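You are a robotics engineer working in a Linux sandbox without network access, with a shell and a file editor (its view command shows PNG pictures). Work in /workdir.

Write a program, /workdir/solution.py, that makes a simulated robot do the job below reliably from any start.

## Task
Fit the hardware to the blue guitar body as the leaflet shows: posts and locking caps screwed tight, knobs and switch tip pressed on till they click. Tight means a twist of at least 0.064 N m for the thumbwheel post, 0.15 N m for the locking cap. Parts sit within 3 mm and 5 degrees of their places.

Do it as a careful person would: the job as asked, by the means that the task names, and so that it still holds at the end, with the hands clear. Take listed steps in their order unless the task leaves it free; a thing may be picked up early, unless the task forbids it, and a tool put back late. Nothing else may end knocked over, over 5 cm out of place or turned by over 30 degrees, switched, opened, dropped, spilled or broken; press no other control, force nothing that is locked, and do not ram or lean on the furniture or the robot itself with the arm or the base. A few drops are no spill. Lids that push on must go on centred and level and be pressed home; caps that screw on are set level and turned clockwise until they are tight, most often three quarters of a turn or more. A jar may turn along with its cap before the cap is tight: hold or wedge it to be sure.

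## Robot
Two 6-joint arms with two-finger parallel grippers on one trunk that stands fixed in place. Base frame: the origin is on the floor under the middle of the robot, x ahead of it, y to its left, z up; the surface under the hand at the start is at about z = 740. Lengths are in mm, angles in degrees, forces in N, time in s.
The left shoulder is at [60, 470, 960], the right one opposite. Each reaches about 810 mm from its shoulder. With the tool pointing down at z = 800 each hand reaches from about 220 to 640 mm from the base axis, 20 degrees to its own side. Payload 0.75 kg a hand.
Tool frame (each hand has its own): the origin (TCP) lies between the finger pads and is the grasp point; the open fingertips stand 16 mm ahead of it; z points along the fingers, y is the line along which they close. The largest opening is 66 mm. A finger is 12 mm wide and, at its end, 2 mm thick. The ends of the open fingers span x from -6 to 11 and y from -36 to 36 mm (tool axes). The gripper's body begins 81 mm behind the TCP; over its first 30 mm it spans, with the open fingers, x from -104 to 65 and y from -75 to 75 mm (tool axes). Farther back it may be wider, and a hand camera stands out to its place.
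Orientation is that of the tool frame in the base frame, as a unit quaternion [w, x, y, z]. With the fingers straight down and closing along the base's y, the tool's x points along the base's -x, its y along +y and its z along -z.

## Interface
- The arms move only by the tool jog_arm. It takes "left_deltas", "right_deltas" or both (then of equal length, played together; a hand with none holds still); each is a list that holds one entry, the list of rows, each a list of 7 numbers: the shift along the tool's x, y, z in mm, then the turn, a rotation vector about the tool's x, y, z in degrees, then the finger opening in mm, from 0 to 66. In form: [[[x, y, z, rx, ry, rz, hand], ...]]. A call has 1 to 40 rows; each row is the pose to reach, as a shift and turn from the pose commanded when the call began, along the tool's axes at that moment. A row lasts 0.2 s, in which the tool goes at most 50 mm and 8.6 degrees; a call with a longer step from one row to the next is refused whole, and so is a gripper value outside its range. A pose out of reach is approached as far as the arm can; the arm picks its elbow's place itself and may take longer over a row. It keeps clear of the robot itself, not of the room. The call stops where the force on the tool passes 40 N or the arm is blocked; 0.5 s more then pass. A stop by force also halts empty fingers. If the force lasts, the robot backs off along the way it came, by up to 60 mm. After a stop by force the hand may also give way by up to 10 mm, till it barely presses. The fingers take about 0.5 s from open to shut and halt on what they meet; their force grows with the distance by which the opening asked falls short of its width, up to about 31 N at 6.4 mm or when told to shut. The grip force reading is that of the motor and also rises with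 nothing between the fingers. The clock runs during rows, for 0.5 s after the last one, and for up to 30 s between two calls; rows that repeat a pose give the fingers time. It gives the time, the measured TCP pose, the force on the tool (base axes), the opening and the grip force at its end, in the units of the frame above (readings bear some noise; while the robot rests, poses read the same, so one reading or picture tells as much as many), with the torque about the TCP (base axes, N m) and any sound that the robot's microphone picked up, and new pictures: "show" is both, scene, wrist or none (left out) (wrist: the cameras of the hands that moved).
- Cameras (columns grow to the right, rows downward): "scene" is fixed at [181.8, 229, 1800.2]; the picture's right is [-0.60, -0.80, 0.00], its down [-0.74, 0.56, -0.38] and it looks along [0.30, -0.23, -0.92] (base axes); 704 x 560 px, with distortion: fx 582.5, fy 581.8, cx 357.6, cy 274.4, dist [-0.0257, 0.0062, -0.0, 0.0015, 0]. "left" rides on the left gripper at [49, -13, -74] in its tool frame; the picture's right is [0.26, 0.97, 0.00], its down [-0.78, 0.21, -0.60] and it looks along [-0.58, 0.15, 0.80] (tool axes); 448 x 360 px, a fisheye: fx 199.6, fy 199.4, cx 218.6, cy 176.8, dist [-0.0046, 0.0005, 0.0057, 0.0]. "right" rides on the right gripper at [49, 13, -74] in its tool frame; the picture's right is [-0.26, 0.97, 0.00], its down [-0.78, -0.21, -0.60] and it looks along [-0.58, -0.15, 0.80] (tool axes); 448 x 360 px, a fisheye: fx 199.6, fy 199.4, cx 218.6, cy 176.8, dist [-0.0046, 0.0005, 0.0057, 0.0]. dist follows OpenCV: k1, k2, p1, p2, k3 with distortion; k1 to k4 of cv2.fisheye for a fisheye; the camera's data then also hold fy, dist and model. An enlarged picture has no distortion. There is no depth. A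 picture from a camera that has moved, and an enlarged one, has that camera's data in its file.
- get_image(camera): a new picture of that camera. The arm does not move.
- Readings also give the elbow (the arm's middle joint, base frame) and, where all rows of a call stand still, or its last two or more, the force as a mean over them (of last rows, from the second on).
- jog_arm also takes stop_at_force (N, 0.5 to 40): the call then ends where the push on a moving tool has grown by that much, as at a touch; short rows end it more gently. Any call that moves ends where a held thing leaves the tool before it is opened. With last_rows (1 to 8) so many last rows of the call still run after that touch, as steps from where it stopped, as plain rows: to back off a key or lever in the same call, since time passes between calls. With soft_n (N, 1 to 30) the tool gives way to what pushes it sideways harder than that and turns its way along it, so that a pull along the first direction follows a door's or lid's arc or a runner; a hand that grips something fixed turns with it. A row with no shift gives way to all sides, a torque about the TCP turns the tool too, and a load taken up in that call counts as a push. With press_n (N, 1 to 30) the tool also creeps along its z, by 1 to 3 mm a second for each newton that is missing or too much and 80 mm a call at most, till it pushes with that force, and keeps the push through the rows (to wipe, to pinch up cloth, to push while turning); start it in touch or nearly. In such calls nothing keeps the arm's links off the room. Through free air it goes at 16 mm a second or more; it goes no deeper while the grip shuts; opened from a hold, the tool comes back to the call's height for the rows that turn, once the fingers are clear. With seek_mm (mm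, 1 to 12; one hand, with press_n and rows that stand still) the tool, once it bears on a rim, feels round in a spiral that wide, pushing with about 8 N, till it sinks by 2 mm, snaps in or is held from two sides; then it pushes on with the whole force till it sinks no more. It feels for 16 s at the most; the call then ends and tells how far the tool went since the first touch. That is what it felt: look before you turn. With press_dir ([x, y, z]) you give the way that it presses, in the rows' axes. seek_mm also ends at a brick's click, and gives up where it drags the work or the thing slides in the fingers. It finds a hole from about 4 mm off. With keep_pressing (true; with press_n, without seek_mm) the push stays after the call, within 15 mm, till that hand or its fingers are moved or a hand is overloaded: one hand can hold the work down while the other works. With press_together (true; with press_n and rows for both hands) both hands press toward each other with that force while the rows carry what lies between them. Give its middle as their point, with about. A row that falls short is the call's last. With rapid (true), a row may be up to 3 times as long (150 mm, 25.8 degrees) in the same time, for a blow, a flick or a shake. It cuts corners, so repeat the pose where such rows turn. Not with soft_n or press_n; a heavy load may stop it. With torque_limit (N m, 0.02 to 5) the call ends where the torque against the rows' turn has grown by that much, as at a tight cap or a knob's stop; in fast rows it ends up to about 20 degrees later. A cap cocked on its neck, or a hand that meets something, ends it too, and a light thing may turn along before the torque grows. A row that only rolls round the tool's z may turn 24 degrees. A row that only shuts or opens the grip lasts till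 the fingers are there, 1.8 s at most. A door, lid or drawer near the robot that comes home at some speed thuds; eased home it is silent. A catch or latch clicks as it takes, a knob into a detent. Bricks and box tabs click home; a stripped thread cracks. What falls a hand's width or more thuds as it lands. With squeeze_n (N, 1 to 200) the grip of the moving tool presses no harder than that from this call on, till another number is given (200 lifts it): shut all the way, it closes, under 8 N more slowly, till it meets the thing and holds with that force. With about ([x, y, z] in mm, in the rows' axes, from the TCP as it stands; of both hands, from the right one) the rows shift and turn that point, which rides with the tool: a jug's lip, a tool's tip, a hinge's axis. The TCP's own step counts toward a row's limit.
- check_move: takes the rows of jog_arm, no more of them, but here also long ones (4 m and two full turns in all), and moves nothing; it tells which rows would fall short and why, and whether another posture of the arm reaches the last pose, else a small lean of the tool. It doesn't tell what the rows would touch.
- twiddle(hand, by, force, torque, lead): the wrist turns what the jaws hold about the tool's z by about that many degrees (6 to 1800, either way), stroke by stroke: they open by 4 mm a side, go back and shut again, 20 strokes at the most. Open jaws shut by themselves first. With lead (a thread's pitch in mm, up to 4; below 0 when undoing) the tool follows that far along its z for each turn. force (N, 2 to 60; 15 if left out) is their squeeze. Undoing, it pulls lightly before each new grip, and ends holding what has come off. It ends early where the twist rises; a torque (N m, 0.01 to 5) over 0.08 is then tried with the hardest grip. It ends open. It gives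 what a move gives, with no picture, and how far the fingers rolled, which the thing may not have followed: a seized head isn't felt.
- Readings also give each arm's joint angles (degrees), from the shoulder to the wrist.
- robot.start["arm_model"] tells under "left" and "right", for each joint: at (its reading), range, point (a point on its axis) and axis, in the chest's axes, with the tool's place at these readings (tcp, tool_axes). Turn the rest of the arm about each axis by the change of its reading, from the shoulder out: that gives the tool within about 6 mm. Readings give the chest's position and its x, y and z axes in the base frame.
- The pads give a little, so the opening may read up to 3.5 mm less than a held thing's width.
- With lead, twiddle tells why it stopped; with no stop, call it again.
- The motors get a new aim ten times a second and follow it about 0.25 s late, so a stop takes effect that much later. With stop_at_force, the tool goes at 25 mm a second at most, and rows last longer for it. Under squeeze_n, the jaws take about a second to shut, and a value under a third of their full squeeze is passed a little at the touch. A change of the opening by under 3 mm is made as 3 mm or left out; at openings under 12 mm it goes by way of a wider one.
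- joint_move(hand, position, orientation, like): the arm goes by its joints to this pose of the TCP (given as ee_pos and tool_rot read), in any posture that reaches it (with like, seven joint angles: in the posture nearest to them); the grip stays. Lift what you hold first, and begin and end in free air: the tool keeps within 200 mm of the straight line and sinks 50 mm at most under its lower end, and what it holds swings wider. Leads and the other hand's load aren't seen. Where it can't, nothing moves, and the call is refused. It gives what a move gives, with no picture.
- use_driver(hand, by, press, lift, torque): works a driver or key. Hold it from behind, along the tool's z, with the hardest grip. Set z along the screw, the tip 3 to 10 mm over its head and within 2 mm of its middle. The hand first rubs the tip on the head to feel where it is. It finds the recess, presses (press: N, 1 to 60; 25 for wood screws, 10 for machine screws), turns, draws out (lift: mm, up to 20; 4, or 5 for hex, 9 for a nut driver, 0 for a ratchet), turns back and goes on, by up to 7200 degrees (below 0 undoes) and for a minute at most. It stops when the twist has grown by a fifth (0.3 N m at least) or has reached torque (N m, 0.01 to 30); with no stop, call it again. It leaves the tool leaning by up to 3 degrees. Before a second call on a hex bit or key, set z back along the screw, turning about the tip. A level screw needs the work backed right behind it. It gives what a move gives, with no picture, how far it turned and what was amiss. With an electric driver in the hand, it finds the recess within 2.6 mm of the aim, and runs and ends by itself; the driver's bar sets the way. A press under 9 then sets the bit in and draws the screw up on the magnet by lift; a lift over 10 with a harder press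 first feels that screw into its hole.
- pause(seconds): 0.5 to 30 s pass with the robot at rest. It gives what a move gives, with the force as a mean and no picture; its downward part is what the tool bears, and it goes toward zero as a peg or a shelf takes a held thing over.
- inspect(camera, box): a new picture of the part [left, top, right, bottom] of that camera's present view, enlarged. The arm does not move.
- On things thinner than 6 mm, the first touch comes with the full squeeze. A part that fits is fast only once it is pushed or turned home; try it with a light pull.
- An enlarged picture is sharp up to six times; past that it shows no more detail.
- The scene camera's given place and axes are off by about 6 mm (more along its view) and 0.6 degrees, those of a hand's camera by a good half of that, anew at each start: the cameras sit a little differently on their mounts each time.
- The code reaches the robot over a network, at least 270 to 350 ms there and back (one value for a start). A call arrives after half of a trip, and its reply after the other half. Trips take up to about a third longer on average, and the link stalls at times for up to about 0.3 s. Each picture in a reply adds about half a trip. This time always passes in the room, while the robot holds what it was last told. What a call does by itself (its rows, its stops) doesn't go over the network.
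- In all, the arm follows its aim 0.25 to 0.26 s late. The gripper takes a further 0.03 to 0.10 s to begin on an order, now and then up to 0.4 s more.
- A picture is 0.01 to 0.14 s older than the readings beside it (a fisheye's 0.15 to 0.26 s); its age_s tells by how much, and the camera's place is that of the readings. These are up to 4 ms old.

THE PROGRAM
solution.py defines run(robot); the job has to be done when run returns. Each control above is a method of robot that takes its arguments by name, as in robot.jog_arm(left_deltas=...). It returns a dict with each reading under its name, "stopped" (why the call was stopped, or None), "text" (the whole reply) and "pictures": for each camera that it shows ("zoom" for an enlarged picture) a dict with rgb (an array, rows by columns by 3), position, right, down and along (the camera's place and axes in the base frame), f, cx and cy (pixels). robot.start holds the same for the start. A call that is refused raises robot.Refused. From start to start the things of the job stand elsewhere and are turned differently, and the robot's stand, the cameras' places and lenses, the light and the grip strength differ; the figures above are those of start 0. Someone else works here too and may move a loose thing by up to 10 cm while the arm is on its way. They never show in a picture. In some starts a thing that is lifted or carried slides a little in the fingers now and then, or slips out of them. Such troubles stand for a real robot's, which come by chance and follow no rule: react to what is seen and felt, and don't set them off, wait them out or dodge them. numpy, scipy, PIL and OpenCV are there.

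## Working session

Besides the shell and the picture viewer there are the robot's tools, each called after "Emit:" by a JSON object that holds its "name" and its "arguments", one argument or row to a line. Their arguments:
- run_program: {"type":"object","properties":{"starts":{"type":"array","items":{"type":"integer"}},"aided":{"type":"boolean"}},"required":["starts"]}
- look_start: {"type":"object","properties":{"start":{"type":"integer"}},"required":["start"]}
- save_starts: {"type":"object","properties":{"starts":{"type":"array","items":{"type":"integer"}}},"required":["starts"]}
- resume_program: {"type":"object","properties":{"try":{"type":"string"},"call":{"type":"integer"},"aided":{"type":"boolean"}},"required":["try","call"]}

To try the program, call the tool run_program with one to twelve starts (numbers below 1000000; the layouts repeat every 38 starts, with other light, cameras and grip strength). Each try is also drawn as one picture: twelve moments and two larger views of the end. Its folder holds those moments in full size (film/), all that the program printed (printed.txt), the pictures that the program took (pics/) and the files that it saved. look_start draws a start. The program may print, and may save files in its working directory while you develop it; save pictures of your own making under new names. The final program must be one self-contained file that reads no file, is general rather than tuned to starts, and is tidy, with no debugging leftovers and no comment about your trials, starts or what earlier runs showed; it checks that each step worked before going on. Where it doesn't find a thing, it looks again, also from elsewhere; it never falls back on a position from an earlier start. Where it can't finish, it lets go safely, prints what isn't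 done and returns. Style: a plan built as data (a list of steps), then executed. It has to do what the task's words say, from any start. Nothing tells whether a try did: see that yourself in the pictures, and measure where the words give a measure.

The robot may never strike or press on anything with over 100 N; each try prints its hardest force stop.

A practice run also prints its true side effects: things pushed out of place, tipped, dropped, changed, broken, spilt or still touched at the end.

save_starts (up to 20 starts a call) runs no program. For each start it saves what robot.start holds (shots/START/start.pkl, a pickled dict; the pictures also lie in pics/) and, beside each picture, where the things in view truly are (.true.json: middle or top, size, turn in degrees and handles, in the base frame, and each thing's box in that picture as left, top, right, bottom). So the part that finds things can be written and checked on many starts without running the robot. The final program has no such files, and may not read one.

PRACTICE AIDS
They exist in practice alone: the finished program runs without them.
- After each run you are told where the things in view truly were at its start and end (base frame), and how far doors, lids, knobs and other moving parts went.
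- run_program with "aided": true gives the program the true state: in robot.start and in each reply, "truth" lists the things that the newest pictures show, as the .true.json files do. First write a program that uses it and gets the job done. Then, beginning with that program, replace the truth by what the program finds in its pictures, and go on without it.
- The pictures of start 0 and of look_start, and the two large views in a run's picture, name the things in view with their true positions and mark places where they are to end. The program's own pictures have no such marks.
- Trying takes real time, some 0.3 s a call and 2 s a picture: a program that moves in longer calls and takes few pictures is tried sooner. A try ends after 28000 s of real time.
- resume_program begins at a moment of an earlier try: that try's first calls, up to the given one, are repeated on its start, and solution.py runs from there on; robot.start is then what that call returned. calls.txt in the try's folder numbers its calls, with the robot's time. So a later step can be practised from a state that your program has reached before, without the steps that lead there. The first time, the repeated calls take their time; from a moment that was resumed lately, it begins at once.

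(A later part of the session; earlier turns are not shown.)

```bash
cd /workdir; cat s/k_work.py
```

```text
# ------------------------------------------------------------------- holding

FULL_SQUEEZE = 200


class Hold:
    """A part in a hand's fingers. Its seat is its pose in the tool's frame."""

    def __init__(self, hand, kind, seat):
        self.hand, self.kind, self.seat, self.width = hand, kind, seat, hand.width

    @property
    def pose(self):
        return self.hand.tool @ self.seat

    @property
    def height(self):
        return self.pose[2, 3]

    @property
    def screen(self):
        return self.kind.screen, self.pose, 1

    @property
    def grasp(self):
        return Grasps(inverse(self.seat)[None], np.array([self.width + 1]), np.zeros(1))

    def tool_for(self, place):
        return place @ inverse(self.seat)

    def turned_from(self, seat):
        return norm(change_to(self.seat, seat)[3:])

    def view(self):
        return self.hand.zoom(ball(apply(self.pose, self.kind.middle), self.kind.radius + 8), detail=8)

    def slips(self, pivot):
        """The poses that the part may have come to by sliding or turning, or have if it is the other way up."""
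        kind, place, (step, far) = self.kind, self.pose, (5, 3) if self.kind.large else (3.5, 2)
        changes = [(x * step, 0, z * step, 0, 0, 0) for x in range(-3, 4) for z in range(-2, 3) if 0 < np.hypot(x, z) <= far]
        changes += [(0, 0, 0, 0, angle, 0) for angle in (15, -15)]
        places = [pivot @ moved(np.eye(4), change) @ inverse(pivot) @ place for change in np.array(changes)]
        waist = Z * (kind.grips[0].low + kind.grips[0].high) / 2
        return places + [place @ moved_about(np.eye(4), waist, np.r_[0, 0, 0, 180 * Y])] * kind.round

    def measure(self, rim=None, doubt=0):
        """Take the seat from a picture. If the part has landed on a rim, that level settles its distance.

        doubt: how far below the rim it may seem to be and yet be taken to rest on it.
        """
        view, shape, middle = self.view(), self.kind.shape, self.kind.middle
        place, pivot, scale = self.pose, view.tool @ pose(PINCH), scale_at(view, self.pose[:3, 3])
        same, *others = [fit([view], shape, start, spread_about(pivot, start, [1.5, 0.2, 1, 2, 4, 2]), 2.5 * scale)
                         for start in [place, *self.slips(pivot)]]
        other = best_of(found._replace(score=found.score * min(found.seen / (0.9 * same.seen + 1e-6), 1) - 0.05
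                                       - 0.006 * norm(apply(found.pose, middle) - apply(place, middle))) for found in others)
        best = best_of([same, other])
        if rim is not None:
            level = rim if place[2, 3] > rim - doubt else place[2, 3]
            starts = [slid(start, view, height - start[2, 3])
                      for start, height in ((place, level), (best.pose, level if best is same else rim))]
            resting = best_of(fit([view], shape, start, [1, 1, 0.1, 1.5, 1.5, 1.5], 1.5 * scale) for start in starts)
            near = abs(resting.pose[2, 3] - best.pose[2, 3]) < 3
            best = resting if resting.score > 0.45 and (near or resting.score > other.score - 0.05) else best
        self.seat = inverse(view.tool) @ best.pose

    def facing(self, place, obstacles):
        """Of the poses in which the part lies as in this one, the easiest for the hand; None if there is none."""
        station = Station(self.kind, place, [self.hand], self.grasp, watched=True, slack=15).check(obstacles)
        return station.best()[0] if np.isfinite(station.costs.min()) else None

    def land(self, place, height, overshoot, within):
        """Bring the part down on a place from a height, by the shoulder alone."""
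        hand, point, level = self.hand, self.seat[:3, 3], place[2, 3]
        hand.settle(self.tool_for(pose(-height * hand.dip(point)) @ place), point, within)
        hand.sink(self.height - level + overshoot, point)
        if self.height > level + 0.5:
            hand.sink(self.height - level + overshoot + 1, point)

    def lower(self, level):
        """Lower the part straight to a level, or until something stops it."""
        hand, before = self.hand, np.inf
        entry = raised(hand.tool, -self.height)
        while level + 0.5 < self.height < before - 1:
            before = self.height
            hand.move(*hand.line_to(raised(entry, max(level - 2, before - 7))), speed=0.3, free=False)

    def let_go(self, rise):
        """Open the fingers, if they are shut on something, and draw them up."""
        hand, holding = self.hand, self.hand.width > self.hand.opening + 0.8
        hand.hold = None
        hand.move(*hand.line_to(lifted(hand.tool, rise)), speed=0.6, grip=opening_for(self.width + 1) if holding else None)


class Twist:
    """A hand that turns a round part on its place, stroke by stroke: clockwise, or with a sense of -1 back."""

    def __init__(self, fitter, part, step, sense):
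        self.hand, tools = best_stroke(step.kind, step.place(step.home), fitter.hands, fitter.bench.obstacles(part))
        self.sight = lambda: fitter.sight_body(self.hand, step, [(step.kind.screen, part.pose, 2)]) @ tools[::sense]
        self.width, self.squeeze, self.turned, self.strokes, self.misses = step.kind.grips[0].width, step.squeeze, 0, 0, 0
        fitter.travel(self.hand, raised(tools[::sense][0], 16), opening=45)
        self.engage()

    def engage(self):
        """Lower the open fingers around the part."""
        hand, self.tools = self.hand, self.sight()
        hand.move(*hand.line_to(lifted(self.tools[0], 12)), grip=opening_for(self.width))
        hand.move(*hand.line_to(self.tools[0]), speed=0.4)

    def withdraw(self, **options):
        self.hand.move(*self.hand.line_to(lifted(self.hand.tool, 18)), speed=0.6, **options)

    def stroke(self, most, **options):
        """Grip, turn by at most so much, let go and come back. Tells whether the twist stopped the wrist."""
        hand, self.strokes = self.hand, self.strokes + 1
        if self.strokes % 4 == 0:
            self.tools = self.sight()
        tools = self.tools[:int(most / 5) + 1]
        hand.settle(tools[0], within=(1.3, 1.2, 4))
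        start = hand.tool
        stopped = not hand.move(*map(hand.within_reach, tools[1:]), free=False, grip=0, squeeze_n=self.squeeze, **options)
        angle = norm(change_to(hand.tool, start)[3:])
        self.turned += max(angle, 5)
        if abs(hand.width + 1 - self.width) > 4:
            self.misses += 1
            self.withdraw(grip=opening_for(hand.width + 1))
            if self.misses > 2:
                raise Trouble('the fingers keep coming off it')
            hand.move(*hand.line_to(raised(tools[0], 16)), opening=45)
            self.engage()
            return False
        back = [raised(tool, 3) for tool in tools[min(int(angle / 5), len(tools) - 2):0:-1]] + [tools[0]]
        hand.move(*map(hand.within_reach, back), grip=opening_for(self.width))
        self.misses = max(self.misses - 0.5, 0)
        return stopped


# ------------------------------------------------------------------- fitting

ATTEMPTS, HOPS = 16, 16
THREAD, SHORT = 1450, 25      # about how far the posts and caps turn until they are home, and a short stroke
PLANAR = np.array([1, 1, 0, 0, 0, 1 / 3])     # how the body may slide and turn on the mat
ASIDE = unit((-0.89, 0, -0.45))        # across the camera's line of sight to the fingertips, in the tool's frame


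class Fitter(Lookout):
    """Takes parts from the bench to their places."""

    origin = spot = np.zeros(3)          # where the part in work set out from, and where it last was

    def carry_out(self, step):
        """Fit a part, with as many set-downs and new tries as that takes."""
        part, failures, self.looks = None, 0, []
        for _ in range(ATTEMPTS):
            part = part or self.choose(step, failures)
            self.origin = self.spot = middle_of(part)
            try:
                if step.bears(part, step.seat):
                    if step.fasten(self, part, step):
                        self.bench.mate(None)
                        self.bench.fitted.append(Found(step.kind, step.place(step.home), 1))
                        return
                    part = self.examine(step)
                part = self.advance(part, step)
            except Trouble as trouble:
                print(f'{step.name}: {trouble}; looking again')
                self.empty_hands()
                part, failures = self.track_down(step), failures + 1
        raise Trouble(f'{ATTEMPTS} attempts were not enough')

    def empty_hands(self):
        """Put down whatever is still held, right where it is."""
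        for hold in [hand.hold for hand in self.hands if hand.hold]:
            with contextlib.suppress(Trouble):
                hold.lower(TABLE - 30)
            hold.let_go(28)

    def choose(self, step, failures):
        """The nearest and best seen loose part for a step, or after failures each of the others in turn."""
        grounds = sorted(HUNTING_GROUNDS, key=lambda point: norm(point - self.spot[:2]))
        for afresh in (False, True):
            if not self.bench.of_kind(step.kind):
                self.hunt(step.kind, grounds, afresh)
        parts = sorted(self.bench.of_kind(step.kind), key=lambda part: norm(middle_of(part)[:2] - step.at) - 500 * part.score)
        if not parts:
            raise Trouble(f'no {step.kind.name} is to be seen')
        return parts[failures % len(parts)]

    def track_down(self, step):
        """Look for a part that went astray: on its place if it was near there, and back along its way."""
        if norm(self.spot[:2] - step.at) < 30 + step.kind.radius:
            with contextlib.suppress(Trouble):
                return self.examine(step)
            with contextlib.suppress(Trouble):
                if (part := self.study(step.kind, apply(step.place(step.mouth), step.kind.middle), 35)) and part.kind is step.kind:
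                    return part
        self.hunt(step.kind, np.linspace(self.spot, self.origin, int(norm(self.spot - self.origin) / 120) + 2))
        return None

    def advance(self, part, step):
        """Take a part one leg of its way. Gives it as it lies afterwards."""
        kind, transfer = part.kind, plan(part, step.place(step.seat), self.hands, self.bench.obstacles(part))
        if transfer is None:
            self.bench.forget(part)
            raise Trouble('no grasp takes it to its place')
        hand, tool = transfer.hand, transfer.source @ transfer.grasp
        self.travel(hand, lifted(tool, 28), opening=max(transfer.opening, 36))
        if part.mated:
            found, tool = part, self.sight_body(hand, step, [(kind.screen, part.pose, 2)]) @ tool
        else:
            found, view = self.look_again(hand, part)
            place = nearest_alike(kind, found.pose, part.pose)
            if angle_between(place[:3, 2], part.pose[:3, 2]) > 8 or norm(change_to(place, part.pose)[3:]) > 10:
                return found
            expected = pose(part.pose[:3, 3], place[:3, :3]) if norm(middle_of(found) - middle_of(part)) < 5 else place
            tool = fit([view], kind.shape, place, [1.2, 1.2, 0.7, 0.5, 0.5, 3], 5, expected).pose @ inverse(part.pose) @ tool
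        self.bench.forget(found)
        try:
            hold = self.pick(kind, transfer, tool)
            if not transfer.final:
                return self.set_down(hold, transfer.target @ transfer.grasp)
            self.put_on(hold, step)
        except Trouble as trouble:
            self.spot = apply(hand.tool, PINCH)
            if not hand.hold:
                raise
            print(f'{step.name}: {trouble}; setting it aside')
            return self.set_aside(hand.hold)
        return self.examine(step)

    def pick(self, kind, transfer, tool):
        """Take up a part from a tool pose."""
        for hand in self.hands:
            hand.clicked = False
        hand = transfer.hand
        hand.move(*hand.line_to(lifted(tool, 14)), opening=transfer.opening)
        hand.settle(lifted(tool, 14), within=(1.2, 3, 4), tries=2)
        hand.move(*hand.line_to(tool), speed=0.4)
        if around := hand.tool[2, 3] < tool[2, 3] + 4.5:
            hand.settle(tool)
            hand.grip(0, squeeze_n=FULL_SQUEEZE)
        seat = pose((apply(inverse(hand.tool), apply(tool, PINCH)) - PINCH) * [1, 0, 1]) @ inverse(transfer.grasp)
        hand.hold = hold = Hold(hand, kind, seat)
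        if not (around and -2.2 < hand.width + 1 - transfer.width < 4):
            hand.setbacks.append((kind, tool))
            hold.let_go(25)
            raise Trouble('the fingers did not get hold of it')
        hand.move(*hand.line_to(raised(hand.tool, 25)), speed=0.6)
        hold.measure()
        return hold

    def set_down(self, hold, tool):
        """Put a held part down from about this tool pose. Gives it as it lies then."""
        hand, kind = hold.hand, hold.kind
        tool = raised(tool, rise_to_rest(kind, tool @ hold.seat))
        self.travel(hand, raised(tool, 14))
        hand.move(*hand.line_to(raised(tool, 2)), speed=0.4)
        hand.sink(hand.tool[2, 3] - tool[2, 3] + 2.5, hold.seat[:3, 3])
        place = hold.pose
        hold.let_go(28)
        return self.look_again(hand, Found(kind, place, 0))[0]

    def set_aside(self, hold):
        """Put a held part down where that is easiest with the grasp that it has."""
        obstacles = self.bench.obstacles()
        stations = resting_stations(hold.kind, hold.kind.steady_rests, obstacles, [hold.hand], hold.grasp)
        stations = [station for station in stations if np.isfinite(station.check(obstacles).costs.min())]
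        if not stations:
            raise Trouble('there is no place to set it down')
        place = min(stations, key=lambda station: station.costs.min()).best()[0]
        self.spot = place[:3, 3]
        return self.set_down(hold, hold.tool_for(place))

    def sight_body(self, hand, step, screens=()):
        """How the body is shifted as the hand's camera sees it, which makes up for the arm's errors.

        If the body itself has slid on the mat, the frame goes along with it.
        """
        def match(start, slide, reach):
            spread = spread_about(pose(view.eye), np.eye(4), [1, 1, 1, 0.2, 0.2, 0.2]) + np.diag(slide * PLANAR) ** 2
            return fit([view], LANDMARKS, start, spread, reach)

        view = hand.zoom(ball(step.place(0)[:3, 3], 110), [*screens, *self.bench.screens()])
        found = match(np.eye(4), 1, 9)
        if found.score < 0.65:
            wide = best_of(match(pose((x, y, 0)), 8, 24) for x, y in itertools.product((0, 12, -12), repeat=2))
            found = wide if wide.score > found.score + 0.05 else found
        slide = change_to(found.pose, np.eye(4)) * (PLANAR > 0)
        if found.score > 0.55 and norm(slide[PLANAR > 0] / PLANAR[PLANAR > 0]) > 4:
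            self.reframe(inverse(moved(np.eye(4), slide)))
            return inverse(moved(np.eye(4), slide)) @ found.pose
        return found.pose if found.score > 0.4 else np.eye(4)

    def reframe(self, change):
        """Carry the hands and what lies beside the body over into a changed frame."""
        for model in [hand.model for hand in self.hands]:
            model.nominal = pose(-model.errors[model.SHIFT]) @ change @ model.shoulder
        self.bench.loose = [part if GROUND.at(middle_of(part)) > MAT / 2 else part._replace(pose=change @ part.pose)
                            for part in self.bench.loose]
        self.bench.leaflet = change @ self.bench.leaflet

    def sight_mate(self, hand, step, shift, screens):
        """The shift, as the thing that a step's part goes on bears it out."""
        shape, nominal, members = step.mate
        points = apply(nominal, shape.points * 1.3)
        view = hand.zoom(points[norm(points[:, :2] - step.at, axis=1) < step.kind.radius + 24],
                         [*screens, *self.bench.screens(members)], detail=6)
        found = fit([view], shape, shift @ nominal, [0.5, 0.5, 0.15, 0.1, 0.1, 0.5], 1.2 * scale_at(view, nominal[:3, 3]))
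        return found.pose @ inverse(nominal) if found.seen > 12 and found.score > 0.3 else shift

    def put_on(self, hold, step):
        """Take a held part to its place, put it on and let go."""
        hand = hold.hand
        for _ in range(2):
            place = hold.facing(step.place(step.seat), self.bench.obstacles())
            if place is None:
                raise Trouble('it cannot be put on as it is held')
            mouth, before = raised(place, step.mouth - step.seat), hold.seat
            self.travel(hand, self.hover(step, hold.tool_for(mouth)))
            hold.measure()
            if hold.turned_from(before) < 8:
                break
        else:
            raise Trouble('it keeps turning in the fingers')
        shift = self.sight_mate(hand, step, self.sight_body(hand, step, [hold.screen]), [hold.screen])
        self.insert(hold, step, mouth, shift)
        self.spot = hold.pose[:3, 3]
        hold.let_go(14)
        self.bench.mate(Found(step.kind, step.place(step.seat), 1, True))

    def hover(self, step, tool):
        """A pose above and beside a tool pose at the mouth, from which the camera sees past the part."""
        aside, height = tool[:3, :3] @ ASIDE, max(14, 30 - step.mouth)
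        return pose(Z * height + aside * [1, 1, 0] * max(min(step.kind.radius, 26) + 4 - height * aside[2], 0)) @ tool

    def insert(self, hold, step, mouth, shift):
        """Lower a part onto its mate. Each landing on the rim rules out a patch of where the opening may be.

        A small part first touches the rim on purpose, which tells how far it is from the camera.
        """
        hand, level, seat = hold.hand, (shift @ mouth)[2, 3], hold.seat
        offsets = np.mgrid[-2:2:41j, -2:2:41j, 0:1].reshape(3, -1).T
        odds = (1 + (norm(offsets, axis=1) / 0.7) ** 2) ** -2
        first = hold.tool_for(shift @ mouth @ pose(Y * step.rim))
        hand.move(*hand.line_to(raised(first, 14))[:-1], hand.within_reach(raised(first, 4)), speed=0.4)
        if step.rim:
            hold.land(shift @ mouth @ pose(Y * step.rim), 4, 6.5, (0.6, 1.5, 3))
            hold.measure(level, 4.5)
            shift = self.sight_mate(hand, step, shift, [hold.screen])
        for _ in range(HOPS):
            if hold.height < level - 1:
                hand.move(*hand.line_to(raised(hand.tool, level - hold.height + 3)), speed=0.3, free=False)
            if hold.turned_from(seat) > 15:
                break
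            best = offsets[cv2.GaussianBlur(odds.reshape(41, 41), (0, 0), 10 * step.play).argmax()]
            hold.land(pose(best) @ shift @ mouth, 3.3, 4.5, (step.play, 1.2, min(60 * step.play / step.kind.radius, 1.5)))
            if hold.height < level - 0.6 and self.sinks_in(hold, step, shift @ mouth):
                return
            hold.measure(level, 0.3 if step.rim else 2)
            shift = self.sight_mate(hand, step, shift, [hold.screen])
            tried = (hold.pose - shift @ mouth)[:3, 3] * [1, 1, 0]
            odds *= 1 - 0.85 * ramp(abs(offsets - tried).max(axis=1), step.play + 0.2, step.play - 0.1)
        hand.setbacks.append((step.kind, hand.tool))
        hand.move(*hand.line_to(raised(hand.tool, level - hold.height + 15)), speed=0.5)
        raise Trouble('it does not go in')

    def sinks_in(self, hold, step, mouth):
        """Take a part on down from the mouth. Tells whether it went in."""
        depth = step.mouth - step.seat
        if step.snug:
            hold.hand.bear_down((6, 10, 14, 18, 22), hold.seat[:3, 3], depth + 2)
        else:
            hold.lower(mouth[2, 3] - depth)
        way = (hold.pose - mouth)[:3, 3]
        return hold.hand.clicked or (-way[2] > (2 if step.snug else 0.6 * depth)
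                                     and norm(way[:2]) < np.clip(0.45 * step.kind.radius, 3.5, 7))

    def sight_place(self, step):
        """A slanting view of a step's place, its camera set right by the body's landmarks."""
        kind, place = step.kind, step.place(step.seat)
        hand = self.look_at(apply(place, kind.middle), 125 + kind.radius / 2, 48)
        shift = self.sight_body(hand, step, [(kind.screen, place, 3)])
        view = hand.zoom(ball(apply(shift @ place, kind.middle), kind.radius + 14),
                         [(BODY_BLOCK, np.eye(4), 0), *self.bench.screens()], detail=6)
        view.camera = inverse(shift) @ view.camera
        return view

    def examine(self, step):
        """See how a part sits on its place, from up to three sides if it does not sit well. Gives the part."""
        kind, views = step.kind, []
        levels = np.linspace(step.home, step.mouth, int(step.mouth - step.home) // 3 + 2)
        starts = [step.place(level) for level in levels]
        slants = [step.place((step.seat + step.mouth) / 2) @ moved_about(np.eye(4), kind.middle / 2, np.r_[0, 0, 0, angle * axis])
                  for axis in (X, -X, Y, -Y) for angle in (10, 30, 55, 85)]
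        while len(views) < 3:
            views.append(self.sight_place(step))
            reach = 2 * scale_at(views[0], starts[0][:3, 3])
            fits = [fit(views, kind.shape, start, [0.4, 0.4, 1.5, 1.5, 1.5, 1], reach) for start in starts]
            if len(views) == 3:
                fits += [fit(views, kind.shape, start, [2, 2, 2, 7, 7, 3.5], 2 * reach) for start in starts[-1:] + slants]
            best = max(fits, key=lambda found: found.score - 0.005 * abs(found.pose[2, 3] - step.seat))
            part = Found(kind, best.pose, best.score, True)
            if part.score > 0.45 and step.bears(part, step.seat):
                break
        if self.bench.mate(part if part.score > 0.4 else None) is None:
            raise Trouble('it is not on its place')
        return part

    # The ways to fasten a part that sits on its mate. Each tells whether it is fast.

    def lay(self, part, step):
        return True

    def press(self, part, step):
        """Press a part on with the shut fingertips until it clicks."""
        for aside in (0 * X, 0 * X, X, -X):
            if any(hand.clicked for hand in self.hands):
                break
            part = self.examine(step) if aside.any() else part
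            top = apply(part.pose, 2 * step.kind.middle)
            hand, tool = best_press(top, self.hands, self.bench.obstacles(part), self.idle())
            tip = apply(inverse(tool), top)
            self.travel(hand, raised(tool, 14), opening=45)
            touch = self.sight_body(hand, step, [(step.kind.screen, part.pose, 2)]) @ tool @ pose(2 * aside)
            hand.move(*hand.line_to(pose(-3 * hand.dip(tip)) @ touch), speed=0.4, grip=0, squeeze_n=FULL_SQUEEZE)
            hand.settle(pose(-3 * hand.dip(tip)) @ touch, tip, (0.6, 1.5, 5))
            hand.sink(8, tip)
            hand.bear_down((13, 18, 23, 28), tip, part.pose[2, 3] - step.home + 4)
            hand.move(*hand.line_to(raised(hand.tool, 14)), speed=0.6)
        return any(hand.clicked for hand in self.hands)

    def screw(self, part, step):
        """Screw a part home and tight. If that fails, undo it so that it can be set anew."""
        for _ in range(3):
            if self.tighten(part, step):
                return True
            part = self.examine(step)
        twist = Twist(self, part, step, -1)
        while twist.turned < 1.2 * THREAD:
            twist.stroke(180)
        twist.withdraw()
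        return False

    def tighten(self, part, step):
        """Turn a part until its twist keeps stopping the wrist and then, if it is home, until the fingers slip.

        Near the thread's end the strokes are short, since fingers that slip for long work their way off.
        """
        twist, stops, home = Twist(self, part, step, 1), 0, step.bears(part, step.home)
        while twist.turned < 1.4 * THREAD and stops < 3:
            stopped = twist.stroke(SHORT if stops else max(0.93 * THREAD - twist.turned, SHORT), torque_limit=0.08)
            stops = stops + 1 if stopped else max(stops - 0.5, 0)
        if home := home or (stops >= 3 and twist.turned > 0.8 * THREAD):
            for _ in range(3):
                twist.stroke(SHORT)
        twist.withdraw()
        return home


# ------------------------------------------------------------------- the plan

class Step(namedtuple('Step', 'kind at mouth seat home play rim mate fasten squeeze snug', defaults=[FULL_SQUEEZE, False])):
    """A part and its place.

    mouth, seat, home: the heights of its underside where it meets its mate, is let go, and is fastened.
    play: how far off it may be and still go in. rim: how far off it lands squarely on the rim.
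    mate: what it goes on. squeeze: the grip for turning it. snug: whether it has to be pushed on while held.
    """

    @property
    def name(self):
        return f'{self.kind.name} at ({self.at[0]:g}, {self.at[1]:g})'

    def place(self, level):
        return pose((*self.at, level))

    def bears(self, part, level):
        """Whether a part sits squarely on this place, at the level or below."""
        slack = self.mouth - self.seat if self.snug else 2.4
        return (part.mated and part.pose[2, 3] < level + slack and norm(part.pose[:2, 3] - self.at) < 2.5
                and angle_between(part.pose[:3, 2], Z) < (4 if self.kind.large else 6))


def on(shape, at, level=0, pair=False):
    """A mate: its shape, its pose, and the shapes that it is made of."""
    return joined((shape, 0, [(43, 0), (-43, 0)])) if pair else shape, pose((*at, level)), [shape]


def on_bridge(pocket):
    """The bridge as a mate, with the saddles that are put in before the one for this pocket."""
    groups = (BRIDGE.shape, 0, [(0, 0)]), (SADDLE.shape, 7.8, [(x, 0) for x in POCKETS if x > pocket])
    return joined(*groups), pose((0, 44, 6.2)), [BRIDGE.shape, SADDLE.shape]


PLAN = [
    Step(BLACK_PICKUP, CAVITIES[0], 0, -16, -16, 0.4, 0, on(CAVITY, CAVITIES[0]), Fitter.lay),
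    Step(CREAM_PICKUP, CAVITIES[1], 0, -16, -16, 0.4, 0, on(CAVITY, CAVITIES[1]), Fitter.lay),
    Step(RING, CAVITIES[0], 10, 0, 0, 0.4, 0, on(BLACK_PICKUP.shape, CAVITIES[0], -16), Fitter.lay),
    Step(RING, CAVITIES[1], 10, 0, 0, 0.4, 0, on(CREAM_PICKUP.shape, CAVITIES[1], -16), Fitter.lay),
    *[Step(POST, at, 0.15, -6.2, -9.7, 0.5, 5, on(BUSHING, at), Fitter.screw, squeeze=24) for at in BUSHINGS],
    Step(BRIDGE, (0, 44), 17.3, 6.2, 6.2, 0.5, 0, on(POST.shape, (0, 44), -9.7, pair=True), Fitter.lay),
    *[Step(SADDLE, (x, 44), 18, 14, 14, 0.3, 5.5, on_bridge(x), Fitter.lay) for x in POCKETS[::-1]],
    Step(TAILPIECE, (0, 92), 22.6, 2, 2, 0.4, 0, on(STUD, (0, 92), pair=True), Fitter.lay),
    *[Step(CAP, at, 22.6, 19.3, 14.8, 0.5, 6.5, on(STUD, at), Fitter.screw) for at in STUDS],
    *[Step(KNOB, at, 15.4, 4.7, 2.3, 0.6, 0, on(POT, at), Fitter.press) for at in POTS],
    Step(TIP, SWITCH, 15, 4.8, 4.8, 0.6, 3, on(LEVER, SWITCH), Fitter.press, snug=True),
]


def run(robot):
    fitter, remaining = Fitter(robot), list(PLAN)
    try:
        fitter.prepare()
        while remaining:
            fitter.carry_out(remaining[0])
            remaining.pop(0)
    except Trouble as trouble:
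        print(f'Stopped: {trouble}. Not done: ' + ', '.join(step.name for step in remaining))
    with contextlib.suppress(Trouble):
        fitter.empty_hands()
        for hand in list(fitter.out):
            fitter.park(hand)
```

```bash
cd /workdir; cat s/g_hand.py; cat exp/rec.py; cat exp/x5.py; cat build.py
```

```text
# ---------------------------------------------------------------------- hands

PINCH = np.array([3.4, 0.5, 14.75])        # the middle between the fingertips, in the tool's frame
FINGERTIP = np.array([(-1.8, 0, 0), (8.5, 0, 0), (-1.3, 2, 0), (8, 2, 0)])
TAPER = np.array([(-7.4, 1.7, -25), (8.7, 1.7, -25), (-7.9, 10.8, -25), (5, 10.8, -25)]) / 25
KNUCKLE = np.array([(x, y, z) for x, z in ((-22, -54), (14, -52), (23, -56), (27, -65), (20, -90), (-22, -90)) for y in (6, 27)])
FINGER_SECTIONS = np.array([(16, -1.8, 8.5, 0, 2), (-9, -9.2, 17.2, 1.7, 12.8), (-34, -19, 24.5, 3, 22),
                            (-75, -30, 30, 3, 45)])      # z, then the spans in x and y
FINGER = np.array([(x, y, z - 16 + PINCH[2]) for z in (16, 13, 10, 6, 1, -4, -10, -17, -25, -34, -50, -70)
                   for section in [[np.interp(-z, -FINGER_SECTIONS[:, 0], side) for side in FINGER_SECTIONS.T]]
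                   for x in np.linspace(*section[1:3], 3 if z > 8 else 5) for y in section[3:]])
HOUSING = np.array([(x, y, z) for x in (-42, -6, 30) for y in range(-75, 76, 25) for z in (-72, -103)]
                   + [(x, y, z) for x, z in ((-70, -100), (-100, -92), (-118, -118), (-76, -140)) for y in (-21, 0, 21)]
                   + [(x, y, z) for x, z in ((47, -67), (63, -80), (60, -105)) for y in (-26, -9, 9, 26)]
                   + [(x, y, z) for x in (-35, 35) for y in (-42, 42) for z in (-140, -185, -230)], float)


def finger_points(opening):
    """Points on both fingers, in the tool's frame."""
    return np.vstack([(FINGER + Y * opening / 2) * [1, side, 1] + Y * PINCH[1] for side in (1, -1)])


def finger_solids(opening, length, *others):
    """So much of both fingers' tapering ends, and other solids that ride on them."""
    solids = np.vstack([FINGERTIP, FINGERTIP + length * TAPER]), *others
    return [(solid + Y * opening / 2) * [1, side, 1] + PINCH * [0, 1, 1] for solid in solids for side in (1, -1)]


def gripper_shape(opening):
    return Shape([*finger_solids(opening, 55, KNUCKLE), block(45, 90, -110, -75, (-10, 0))], spacing=50)


def fingertips(opening):
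    """The ends of the fingers as their camera sees them."""
    shape = Shape(finger_solids(opening, 25), spacing=1.5)
    shape.sharp &= shape.points[:, 2] > PINCH[2] - 24.5
    return shape


def pointing(heading, lean):
    """A tool's turn: fingers down and their camera toward the heading's back, then leaned toward the heading."""
    return turn(Z * heading) @ turn(Y * (180 - lean))


def lifted(tool, rise):
    """A tool pose drawn up so that the open fingers slide past what is between them."""
    return pose(unit(Z - tool[2, 1] * tool[:3, 1]) * rise) @ tool


def paced(waypoints, speed=1.0):
    """Joint angles a row apart along straight joint moves through the waypoints, eased in and out."""
    dense = np.vstack([waypoints[:1]] + [np.linspace(a, b, int(abs(b - a).max() / 3) + 2)[1:]
                                         for a, b in zip(waypoints, waypoints[1:])])
    tools = [forward(joints) for joints in dense]
    steps = [max(norm(change[:3]) / 42, norm(change[3:]) / 7.5, 1e-6) for change in map(change_to, tools[1:], tools)]
    progress = np.r_[0, np.cumsum(steps)] / speed
    count = int(progress[-1] + min(2.2, 0.9 + 3 * np.sqrt(progress[-1])))
    pace = np.minimum(np.minimum(np.arange(count) + 1, np.arange(count, 0, -1)), 2.5) if count else np.ones(1)
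    return np.array([np.interp(np.cumsum(pace) / pace.sum() * progress[-1], progress, angles) for angles in dense.T]).T


class Hand:
    """One arm with its gripper and camera. It leads each joint by that joint's sag and friction."""

    HOME = pose((250, 0, 60), pointing(0, 0))
    STIFFNESS = np.radians([110, 265, 250, 65, 100, 30])     # N m for a degree

    def __init__(self, robot, side):
        sign = SIDES[side]
        self.robot, self.side, self.fold = robot, side, np.array([sign, 1, 1, sign, 1, sign])
        self.base = np.array([60, -470 * sign, 960])
        self.model = Calibration(side, pose(self.base - (490, -70, 793)))
        self.lead = np.array([[0, 0, -0.1, 0, -0.1, 0], [0.1, 0.8, 0.38, 0.16, 0.16, 0.16]]).T     # sag, friction
        self.doubt = np.array([np.diag([0.2, 0.3 * friction]) ** 2 for friction in self.lead[:, 1]])
        self.opening, self.hold, self.clicked = 66.0, None, False
        self.light, self.lens_shifts = Light(), []
        self.setbacks = []           # kinds of part, and tool poses from which they could not be taken or put in
        self.lens = View(robot.start['pictures'][side], np.eye(4))
        self.read(robot.start)
        self.aim = None

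    def read(self, reply):
        """Take in a reply's readings. The joint angles are rounded, so the tool's pose refines them."""
        self.reply = reply
        joints = np.array(reply[f'{self.side}_joint angles'])[[0, 1, 3, 4, 5, 6]] * self.fold
        tool = pose(reply[f'{self.side}_ee_pos'] - self.base,
                    Rotation.from_quat(np.roll(reply[f'{self.side}_tool_rot'], -1)).as_matrix())
        self.joints = joints + np.linalg.lstsq(np.vstack([jacobian(joints), 1.4 * np.eye(6)]),
                                               np.r_[change_to(tool, forward(joints)), np.zeros(6)], rcond=None)[0]
        self.width = reply[f'{self.side}_grip_width']
        self.clicked |= 'snap' in reply['text'] or 'click' in reply['text']
        if self.side in reply.get('pictures', {}):
            read_camera = self.camera_in(reply['pictures'][self.side]) @ inverse(MOUNTS[self.side])
            self.lens_shifts.append(read_camera[:3, 3] - forward(self.joints)[:3, 3])

    @property
    def tool(self):
        return self.model.tool(self.joints)

    def camera_in(self, picture):
        u, _, vt = np.linalg.svd(np.array([picture['right'], picture['down'], picture['along']]).T)
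        return pose(picture['position'] - self.base, u @ vt)

    def view_of(self, picture, screens):
        """A view from this hand's camera; the picture's data also tell where the arm was."""
        read_tool = pose(-np.median(self.lens_shifts, axis=0)) @ self.camera_in(picture) @ inverse(MOUNTS[self.side])
        self.joints = backward(read_tool)
        width, margin = (self.width + 1.2, 0.4) if self.opening < self.width - 2 else (self.width, 1.5)
        view = View(picture, self.model.camera(self.joints), [(gripper_shape(width), self.tool, margin), *screens], self.light)
        view.joints, view.tool = self.joints, self.tool
        return view

    def zoom(self, points, screens=(), detail=4):
        """An enlarged view that takes in the points, with at most so many pixels to the millimetre."""
        self.lens.camera = self.model.camera(self.joints)
        pixels = self.lens.project(points)
        half = np.clip(np.ptp(pixels, axis=0).max() / 2, 30, 150)
        middle = np.clip((pixels.min(axis=0) + pixels.max(axis=0)) / 2, half, self.lens.size - half)
        box = [int(round(value)) for value in (*(middle - half), *(middle + half))]
        picture = self.robot.inspect(camera=self.side, box=box)['pictures']['zoom']
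        depth = max(apply(inverse(self.lens.camera), points)[:, 2].mean(), 60)
        return self.view_of(shrunk(picture, detail * depth / picture['f']), screens)

    def resume(self):
        """Tell the arm its pose outright, since rows count from the pose that it was last told."""
        self.aim = self.joints + self.offset(self.joints, 0)
        tool = forward(self.aim)
        with contextlib.suppress(self.robot.Refused):
            self.read(self.robot.joint_move(
                hand=self.side, position=(tool[:3, 3] + self.base).tolist(),
                orientation=np.roll(Rotation.from_matrix(tool[:3, :3]).as_quat(), 1).tolist()))

    def offset(self, joints, sense):
        """How far the aim has to lead the joints while they move in the given senses."""
        return self.lead[:, 0] - Y[[0, 1, 0, 0, 0, 0]] * 0.15 * (weight_on(joints)[1] - 6.5) + sense * self.lead[:, 1]

    def send(self, aims, opening=None, **options):
        """Give the motors a row for each aim. Tells whether the rows ran to their end."""
        self.opening = self.opening if opening is None else float(np.clip(opening, 0, 66))
        tools = [forward(self.aim)]
        for last, aim in zip([self.aim, *aims], aims):
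            change = change_to(forward(aim), tools[-1])
            count = int(max(norm(change[:3]) / 48, norm(change[3:]) / 8.3)) + 1
            tools += [forward(between) for between in np.linspace(last, aim, count + 1)[1:]]
        for first in range(0, len(tools) - 1, 40):
            steps = inverse(tools[first]) @ np.array(tools[first + 1:first + 41])
            rows = [[*step[:3, 3].tolist(), *turn_of(step).tolist(), self.opening] for step in steps]
            extra = {name: value for name, value in options.items() if name != 'show' or first + 41 >= len(tools)}
            try:
                self.read(self.robot.jog_arm(**{f'{self.side}_deltas': [rows]}, **extra))
            except self.robot.Refused as refusal:
                self.aim = None
                raise Trouble(f'a move was refused ({refusal})') from refusal
            if stopped := self.reply['stopped']:
                break
        self.aim = aims[-1]
        if stopped:
            self.resume()
        if self.hold and self.width < max(self.hold.width - 3, self.hold.width / 2):
            self.hold = None
            raise Trouble('it slipped out of the fingers')
        return not stopped

    def move(self, *waypoints, speed=1.0, free=True, grip=None, **options):
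        """Go through joint waypoints, after a grip if one is given. Tells whether the arm got there.

        What a move in free air falls short by teaches the lead.
        """
        if self.aim is None:
            self.resume()
        start, goal = self.joints, waypoints[-1]
        aims, marks, sense = [], start, np.zeros(6)
        if grip is not None:
            aims, options['opening'] = [self.aim], grip
        for joints in paced(np.array([start, *waypoints]), speed):
            moving = abs(joints - marks) > 0.02
            sense, marks = np.where(moving, np.sign(joints - marks), sense), np.where(moving, joints, marks)
            aims.append(joints + self.offset(joints, sense))
        if not self.send(aims + aims[-1:] * 2 + [goal + self.offset(goal, 0)], **options):
            return False
        if free and abs(goal - self.joints).max() > 4:
            self.resume()
            return False
        if free:
            self.learn(goal - self.joints, sense, goal - start)
        return True

    def learn(self, shortfall, sense, travel):
        for joint in np.flatnonzero(sense):
            doubt, part = self.doubt[joint], np.array([1, sense[joint]])
            doubt += np.diag([0.02 + 0.002 * abs(travel[joint]), 0.003 + 0.0005 * abs(travel[joint])]) ** 2
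            gain = doubt @ part / (part @ doubt @ part + 0.06 ** 2)
            self.lead[joint] += gain * np.clip(shortfall[joint], -0.6, 0.6)
            doubt -= np.outer(gain, part @ doubt)

    def grip(self, opening, **options):
        """Open or shut the fingers where they are."""
        return self.send([self.aim], opening, **options)

    def line_to(self, tool, step=12):
        """The joint waypoints of a straight move."""
        start = self.tool
        change = change_to(tool, start)
        count = int(norm(change[:3]) / step) + 1
        return [self.within_reach(moved(start, change * (k + 1) / count)) for k in range(count)]

    def within_reach(self, tool):
        """The joints for a tool pose, drawn in toward the shoulder if the arm is too short for it."""
        for _ in range(100):
            if span_of(inverse(self.model.shoulder) @ tool) < LONGEST_SPAN + 6:
                break
            tool = pose(2 * unit(self.model.shoulder[:3, 3] - apply(tool, -LINKS[5])) * [1, 1, 0]) @ tool
        return self.model.joints(tool)

    def rates(self, point):
        """How a point of the tool's frame shifts, and the tool turns, for a degree of each joint."""
        rates = jacobian(self.joints + self.model.bend(self.joints))
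        rates[:3] += np.radians(np.cross(rates[3:].T, self.tool[:3, :3] @ point)).T
        return rates

    def dip(self, point):
        """The way that a point of the tool's frame goes for each millimetre that the shoulder alone lowers it."""
        way = self.rates(point)[:3, 1]
        return way / -way[2]

    def settle(self, tool, point=PINCH, within=(0.8, 0.8, 1.5), tries=4):
        """Bring a point of the tool's frame to where it is at a tool pose, moving as few of the big joints as may be.

        within: the tolerances across the way that the shoulder lowers the point, along it, and in the heading.
        """
        across, along, heading = within
        weights = np.diag(1 / np.array([across, across, along, 1.5, 1.5, heading]))
        weights[:2, 2] = self.dip(point)[:2] / across
        for attempt in range(tries + 1):
            error = weights @ np.r_[apply(tool, point) - apply(self.tool, point), change_to(tool, self.tool)[3:]]
            if (abs(error) < 1).all() or attempt == tries:
                return (abs(error) < 2).all()
            rates = weights @ self.rates(point)
            for joints in ([3, 4, 5], [1, 3, 4, 5], [0, 3, 4, 5], [0, 1, 3, 4, 5], list(range(6))):
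                step = np.zeros(6)
                step[joints] = np.linalg.lstsq(rates[:, joints], error, rcond=None)[0]
                if (abs(error - rates @ step) < 0.7).all():
                    break
            self.move(self.joints + step)

    def sink(self, depth, point):
        """Lower a point of the tool's frame by the shoulder alone, so that no other joint slips."""
        return self.move(self.joints + Y[[0, 1, 0, 0, 0, 0]] * depth / -self.rates(point)[2, 1], free=False)

    def push(self, forces, point, joints):
        """Lean on the joints' springs, from these angles, so that a point of the tool's frame pushes straight down."""
        bends = np.degrees(self.rates(point)[2] / -1000) / self.STIFFNESS
        rest = joints + self.offset(joints, np.clip(bends * 200, -1, 1))
        return self.send([rest + bends * force for force in forces])

    def bear_down(self, forces, point, travel):
        """Push straight down harder and harder, until there is a click or the point gives way too far."""
        start, force, joints = self.tool, 3, self.joints
        for harder in forces:
            if not self.push([*np.linspace(force, harder, 4), harder, harder], point, joints):
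                return
            force, way = harder, apply(self.tool, point) - apply(start, point)
            joints = self.within_reach(raised(start, way[2]))
            if self.clicked or norm(way[:2]) > 4 or -way[2] > travel:
                break
        self.push(np.linspace(force, 0, 4), point, joints)
import pickle, time, os, sys, traceback
np.set_printoptions(precision=2, suppress=True, linewidth=200)
class Rec:
    n = 0; t = 0.0; truth = None
    def __init__(s, robot, first=0):
        s.robot = robot; s.start = robot.start; s.Refused = robot.Refused; Rec.n = first
        s.f = open('log.pkl', 'wb') if type(robot).__name__ != 'Replay' else None
        s.keep('start', {}, robot.start)
    def keep(s, name, k, r):
        Rec.t = r.get('time', Rec.t); Rec.truth = r.get('truth', Rec.truth)
        if s.f:
            r = dict(r); r['pictures'] = {c: {**p, 'rgb': None} for c, p in r.get('pictures', {}).items()}
            pickle.dump((Rec.n, name, k, r), s.f); s.f.flush()
    def __getattr__(s, name):
        def call(**k):
            r = getattr(s.robot, name)(**k); Rec.n += 1; s.keep(name, k, r)
            if r.get('stopped'): say('STOPPED', r['stopped'])
            for line in r.get('text', '').splitlines():
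                if 'sound' in line or 'heard' in line or 'click' in line: say('SOUND', line)
            return r
        return call
def say(*a):
    with open('dev.txt', 'a') as f: print('[%d %.0f]' % (Rec.n, Rec.t), *a, file=f)
def which(robot):
    for s in range(20):
        st = pickle.load(open(f'/workdir/shots/{s}/start.pkl', 'rb'))
        if np.allclose(st['pictures']['scene']['position'], robot.start['pictures']['scene']['position'], atol=.5): return s
class _P(pickle.Pickler):
    def persistent_id(s, o):
        if isinstance(o, Rec): return 'robot'
        if isinstance(o, (type, Kind, Shape)):
            for k, v in globals().items():
                if v is o: return k
def checkpoint(fitter, tag):
    with open(f'state_{Rec.n}_{tag}.pkl', 'wb') as f: _P(f).dump(fitter)
def restore(path, robot):
    class U(pickle.Unpickler):
        def persistent_load(s, k): return robot if k == 'robot' else globals()[k]
    return U(open(path, 'rb')).load()
def brief(p): return '%s %s t%.0f h%.0f sc%.2f' % (p.kind.name, middle_of(p).round(1), angle_between(p.pose[:3, 2], Z), bearing(p.pose[:3, 0 if abs(p.pose[2, 2]) > .9 else 2]), p.score)
def wrap(owner, name, after=None, before=None):
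    space = owner if isinstance(owner, dict) else None
    f = space[name] if space else getattr(owner, name)
    def g(*a, **k):
        b = before(*a, **k) if before else None
        r = f(*a, **k)
        if after: after(r, b, *a, **k)
        return r
    space.__setitem__(name, g) if space else setattr(owner, name, g)
G = globals(); LAST = {'fits': []}
wrap(G, 'fit', lambda r, b, *a, **k: (LAST.update(fit=r, views=a[0]), LAST['fits'].append(r), LAST['fits'].__delitem__(slice(1, -12))))
wrap(G, 'find_parts', lambda r, b, *a, **k: [say('  found', brief(p)) for p in r])
wrap(G, 'find_leaflet', lambda r, b, *a: say('leaflet', r[0][:2, 3], bearing(r[0][:, 0]).round(), round(r[1], 2)))
def lean(T): return '%.0f' % (angle_between(T[:3, 2], -Z) * np.sign(T[2, 0] * -1 + 1e-9))
wrap(G, 'plan', lambda r, b, p, *a: say('plan', brief(p), 'NONE') if r is None else say('plan', brief(p), 'w', r.width, r.hand.side, 'final' if r.final else 'via %s' % brief(p._replace(pose=r.target)), 'lean', lean(r.source @ r.grasp), lean(r.target @ r.grasp), 'tips', apply(r.grasp, PINCH), 'open', r.opening))
wrap(G, 'best_stroke', lambda r, b, *a: say('stroke', r[0].side, 5 * len(r[1]) - 5, 'lean', lean(r[1][0]), 'tips', apply(r[1][0], PINCH)))
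wrap(Lookout, 'calibrate', lambda r, b, s, h: say('calibrated', h.side, len(r), h.model.errors, 'tint %.2f level %.0f' % h.light))
wrap(Lookout, 'look_again', lambda r, b, s, h, p: say('  again', brief(r[0]), middle_of(r[0]) - middle_of(p)))
for _n in ('measure',):
    wrap(Hold, _n, lambda r, b, s, *a, n=_n: say(' ', n, *np.round(a, 1), change_to(s.seat, b), 'sc %.2f last %.2f' % (LAST['fits'][0].score, LAST['fits'][-1].score), 'y %.2f' % apply(s.seat, s.kind.middle)[1], 'w', s.hand.width), lambda s, *a: (LAST.update(fits=[]), s.seat)[1])
wrap(Fitter, 'sight_body', lambda r, b, s, h, st, *a: say('  body', change_to(r @ st.place(0), st.place(0)), 'sc %.2f seen %.0f' % (LAST['fits'][0].score, LAST['fits'][0].seen)), lambda *a: LAST.update(fits=[]))
wrap(Fitter, 'sight_mate', lambda r, b, s, h, st, sh, *a: say('  mate', change_to(r @ st.place(0), sh @ st.place(0)), 'sc %.2f seen %.0f' % (LAST['fit'].score, LAST['fit'].seen)))
wrap(Fitter, 'examine', lambda r, b, s, st: say('  examine', st.name, change_to(r.pose, st.place(0)), 'sc %.2f views %d' % (r.score, len(LAST['views'])), 'BEARS' if st.bears(r, st.seat) else 'PERCHED'))
wrap(Fitter, 'sight_place', lambda r, b, s, st: say('  sighted', s.out[0].side, 'slant %.0f bearing %.0f dist %.0f' % (angle_between(r.eye - st.place(st.seat)[:3, 3], Z), bearing(r.eye - st.place(0)[:3, 3]), norm(r.eye - st.place(st.seat)[:3, 3]))))
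wrap(Twist, 'stroke', lambda r, b, s, most, **k: (setattr(s, 'last', k), say('  turn %.0f' % (s.turned - b[0]), 'STOP' if r else '', 'wary' if 'torque_limit' in k else '', 'MISS' * (s.misses > b[1]), 'of %.0f' % most, k.get('torque_limit', ''))), lambda s, *a, **k: (s.turned, s.misses))
wrap(Twist, 'withdraw', None, lambda s, **k: (not k and s.last == {} and s.strokes < 60 and s.tools is not None and getattr(s, 'sense', 1)) and say('  CHECK', next((lim for lim in ((0.34, 0.27, 0.22, 0.18, 0.15, 0.12) if s.squeeze > 100 else (0.1, 0.07)) if s.misses < 1 and s.stroke(25, torque_limit=lim)), False)))
wrap(Fitter, 'tighten', lambda r, b, s, *a: say('  twisted', r))
wrap(Fitter, 'reframe', lambda r, b, s, c: say('  REFRAME', change_to(c, np.eye(4))))
wrap(Lookout, 'study', lambda r, b, s, k, p, reach: say('  study', k.name, p, reach, '->', r and brief(r), LAST.pop('tri', '')))
wrap(G, 'triangulated', lambda r, b, g, v: LAST.setdefault('tri', []).append(r and '%s %.2f>%.2f' % (r.kind.name, g[0].score, r.score)))
wrap(Fitter, 'sinks_in', lambda r, b, s, hold, st, mouth: say('  sinks', r, change_to(hold.pose, mouth)))
wrap(Hand, 'settle', lambda r, b, h, T, point=PINCH, *a, **k: say('  settle', b[0], '->', apply(h.tool, point) - apply(T, point), change_to(h.tool, T)[3:], Rec.n - b[1], 'calls'), lambda h, T, point=PINCH, *a, **k: (apply(h.tool, point) - apply(T, point), Rec.n))
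wrap(Hand, 'sink', lambda r, b, h, d, p: say('  sink %.1f' % d, b, '->', apply(h.tool, p), 'F', h.reply[h.side + '_ft_force']), lambda h, d, p: apply(h.tool, p))
wrap(Fitter, 'insert', lambda r, b, s, hold, st, mouth, sh: say('  inserted', change_to(hold.pose, sh @ mouth), 'z %.1f' % hold.height))
wrap(Hand, 'push', lambda r, b, h, F, p, q: say('  push', F[-1], h.joints - q, apply(h.tool, p), 'F', h.reply.get(h.side + '_mean force'), h.clicked))
wrap(Hold, 'lower', lambda r, b, s, level: say('  lowered %.1f' % level, s.pose[:3, 3], 'F', s.hand.reply[s.hand.side + '_ft_force']))
wrap(Lookout, 'hunt', lambda r, b, s, k, *p: say('  hunted', k.name, len(s.bench.of_kind(k))))
wrap(G, 'best_press', lambda r, b, *a: say('press', r[0].side, 'lean', lean(r[1])))
def near(name): return [t[1:] for t in truths(name) if abs(t[1][1] + 50) < 190 and t[1][2] > 775]
_print = print
def print(*a, **k): _print(*a, **k); k or say('PRINT', *a)
def truths(name=None):
    return [(t['name'], t['centre'], t.get('tilt'), t.get('yaw')) for t in (Rec.truth or []) if name is None or name in t['name']]
def _name(o): return next((k for k, v in G.items() if v is o), None)
def _fit(r, b, views, shape, start, *a, **k):
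    who = sys._getframe(2).f_code.co_name
    who = who if who != 'g' else sys._getframe(3).f_code.co_name
    if who not in ('refine', 'calibrate', 'borne_out', 'loose_guesses') and sys._getframe(3).f_code.co_name != 'borne_out' and not hasattr(G.get('ROBOT'), 'replay_only'):
        name = next((_name(k) + '.shape' for k in KINDS if k.shape is shape), None) or _name(shape) or next(('PLAN[%d].mate[0]' % i for i, s in enumerate(PLAN) if s.mate[0] is shape), '?')
        with open('fits.pkl', 'ab') as f: pickle.dump((Rec.n, who, name, start, a, tuple(r)), f)
wrap(G, 'fit', _fit)
def _place(v, b, s, st):
    with open('places.pkl', 'ab') as f: pickle.dump((Rec.n, next(i for i, p in enumerate(PLAN) if p.name == st.name), v.camera), f)
wrap(Fitter, 'sight_place', _place)
def _view(v, b, h, picture, screens):
    with open('seen.pkl', 'ab') as f:
        pickle.dump((Rec.n, h.side, v.camera, v.tool, tuple(v.light), h.width, h.opening, [(next((_name(k) + '.screen' for k in KINDS if k.screen is sh), None) or _name(sh), T, m) for sh, T, m in screens], len(v.rgb)), f)
wrap(Hand, 'view_of', _view)
LIMIT = 3600
NEEDS = {2: [0], 3: [1], 6: [4, 5], **{k: [6] for k in range(7, 13)}, 14: [13], 15: [13]}
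_carry, _advance, FAILED = Fitter.carry_out, Fitter.advance, set()
def carry_out(self, step):
    k = next(i for i, p in enumerate(PLAN) if p is step); t = Rec.t
    if FAILED & set(NEEDS.get(k, [])): return FAILED.add(k)
    say('STEP', k, step.name, 'known', ''.join(sorted(p.kind.name.split()[-1][0] for p in self.bench.loose)))
    lenses = [h.lens for h in self.hands]
    for h in self.hands: h.lens.slope = h.lens.rgb = None; h.reply = {**h.reply, 'pictures': {}}
    checkpoint(self, k)
    try: _carry(self, step); say('DONE', k, '%.0f s' % (Rec.t - t))
    except Trouble as e: print('FAILED', k, e); FAILED.add(k); self.empty_hands(); self.bench.mate(None)
def advance(self, *a):
    if Rec.t > LIMIT: raise RuntimeError('late')
    return _advance(self, *a)
Fitter.carry_out, Fitter.advance, ATTEMPTS = carry_out, advance, 10
_run = run
def run(robot):
    robot = Rec(robot); t0 = time.process_time()
    try: _run(robot)
    except Exception: say(traceback.format_exc()); _print(traceback.format_exc()[-200:])
    say('END cpu', time.process_time() - t0)
import sys,glob
t=''.join(open(f).read() for f in sorted(glob.glob('/workdir/s/*.py')))
for a in sys.argv[1:]: t+='\n\n'+open(f'/workdir/exp/{a}.py').read()
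open('/workdir/solution.py','w').write(t); compile(t,'solution.py','exec'); print(len(t.splitlines()),'lines')
```

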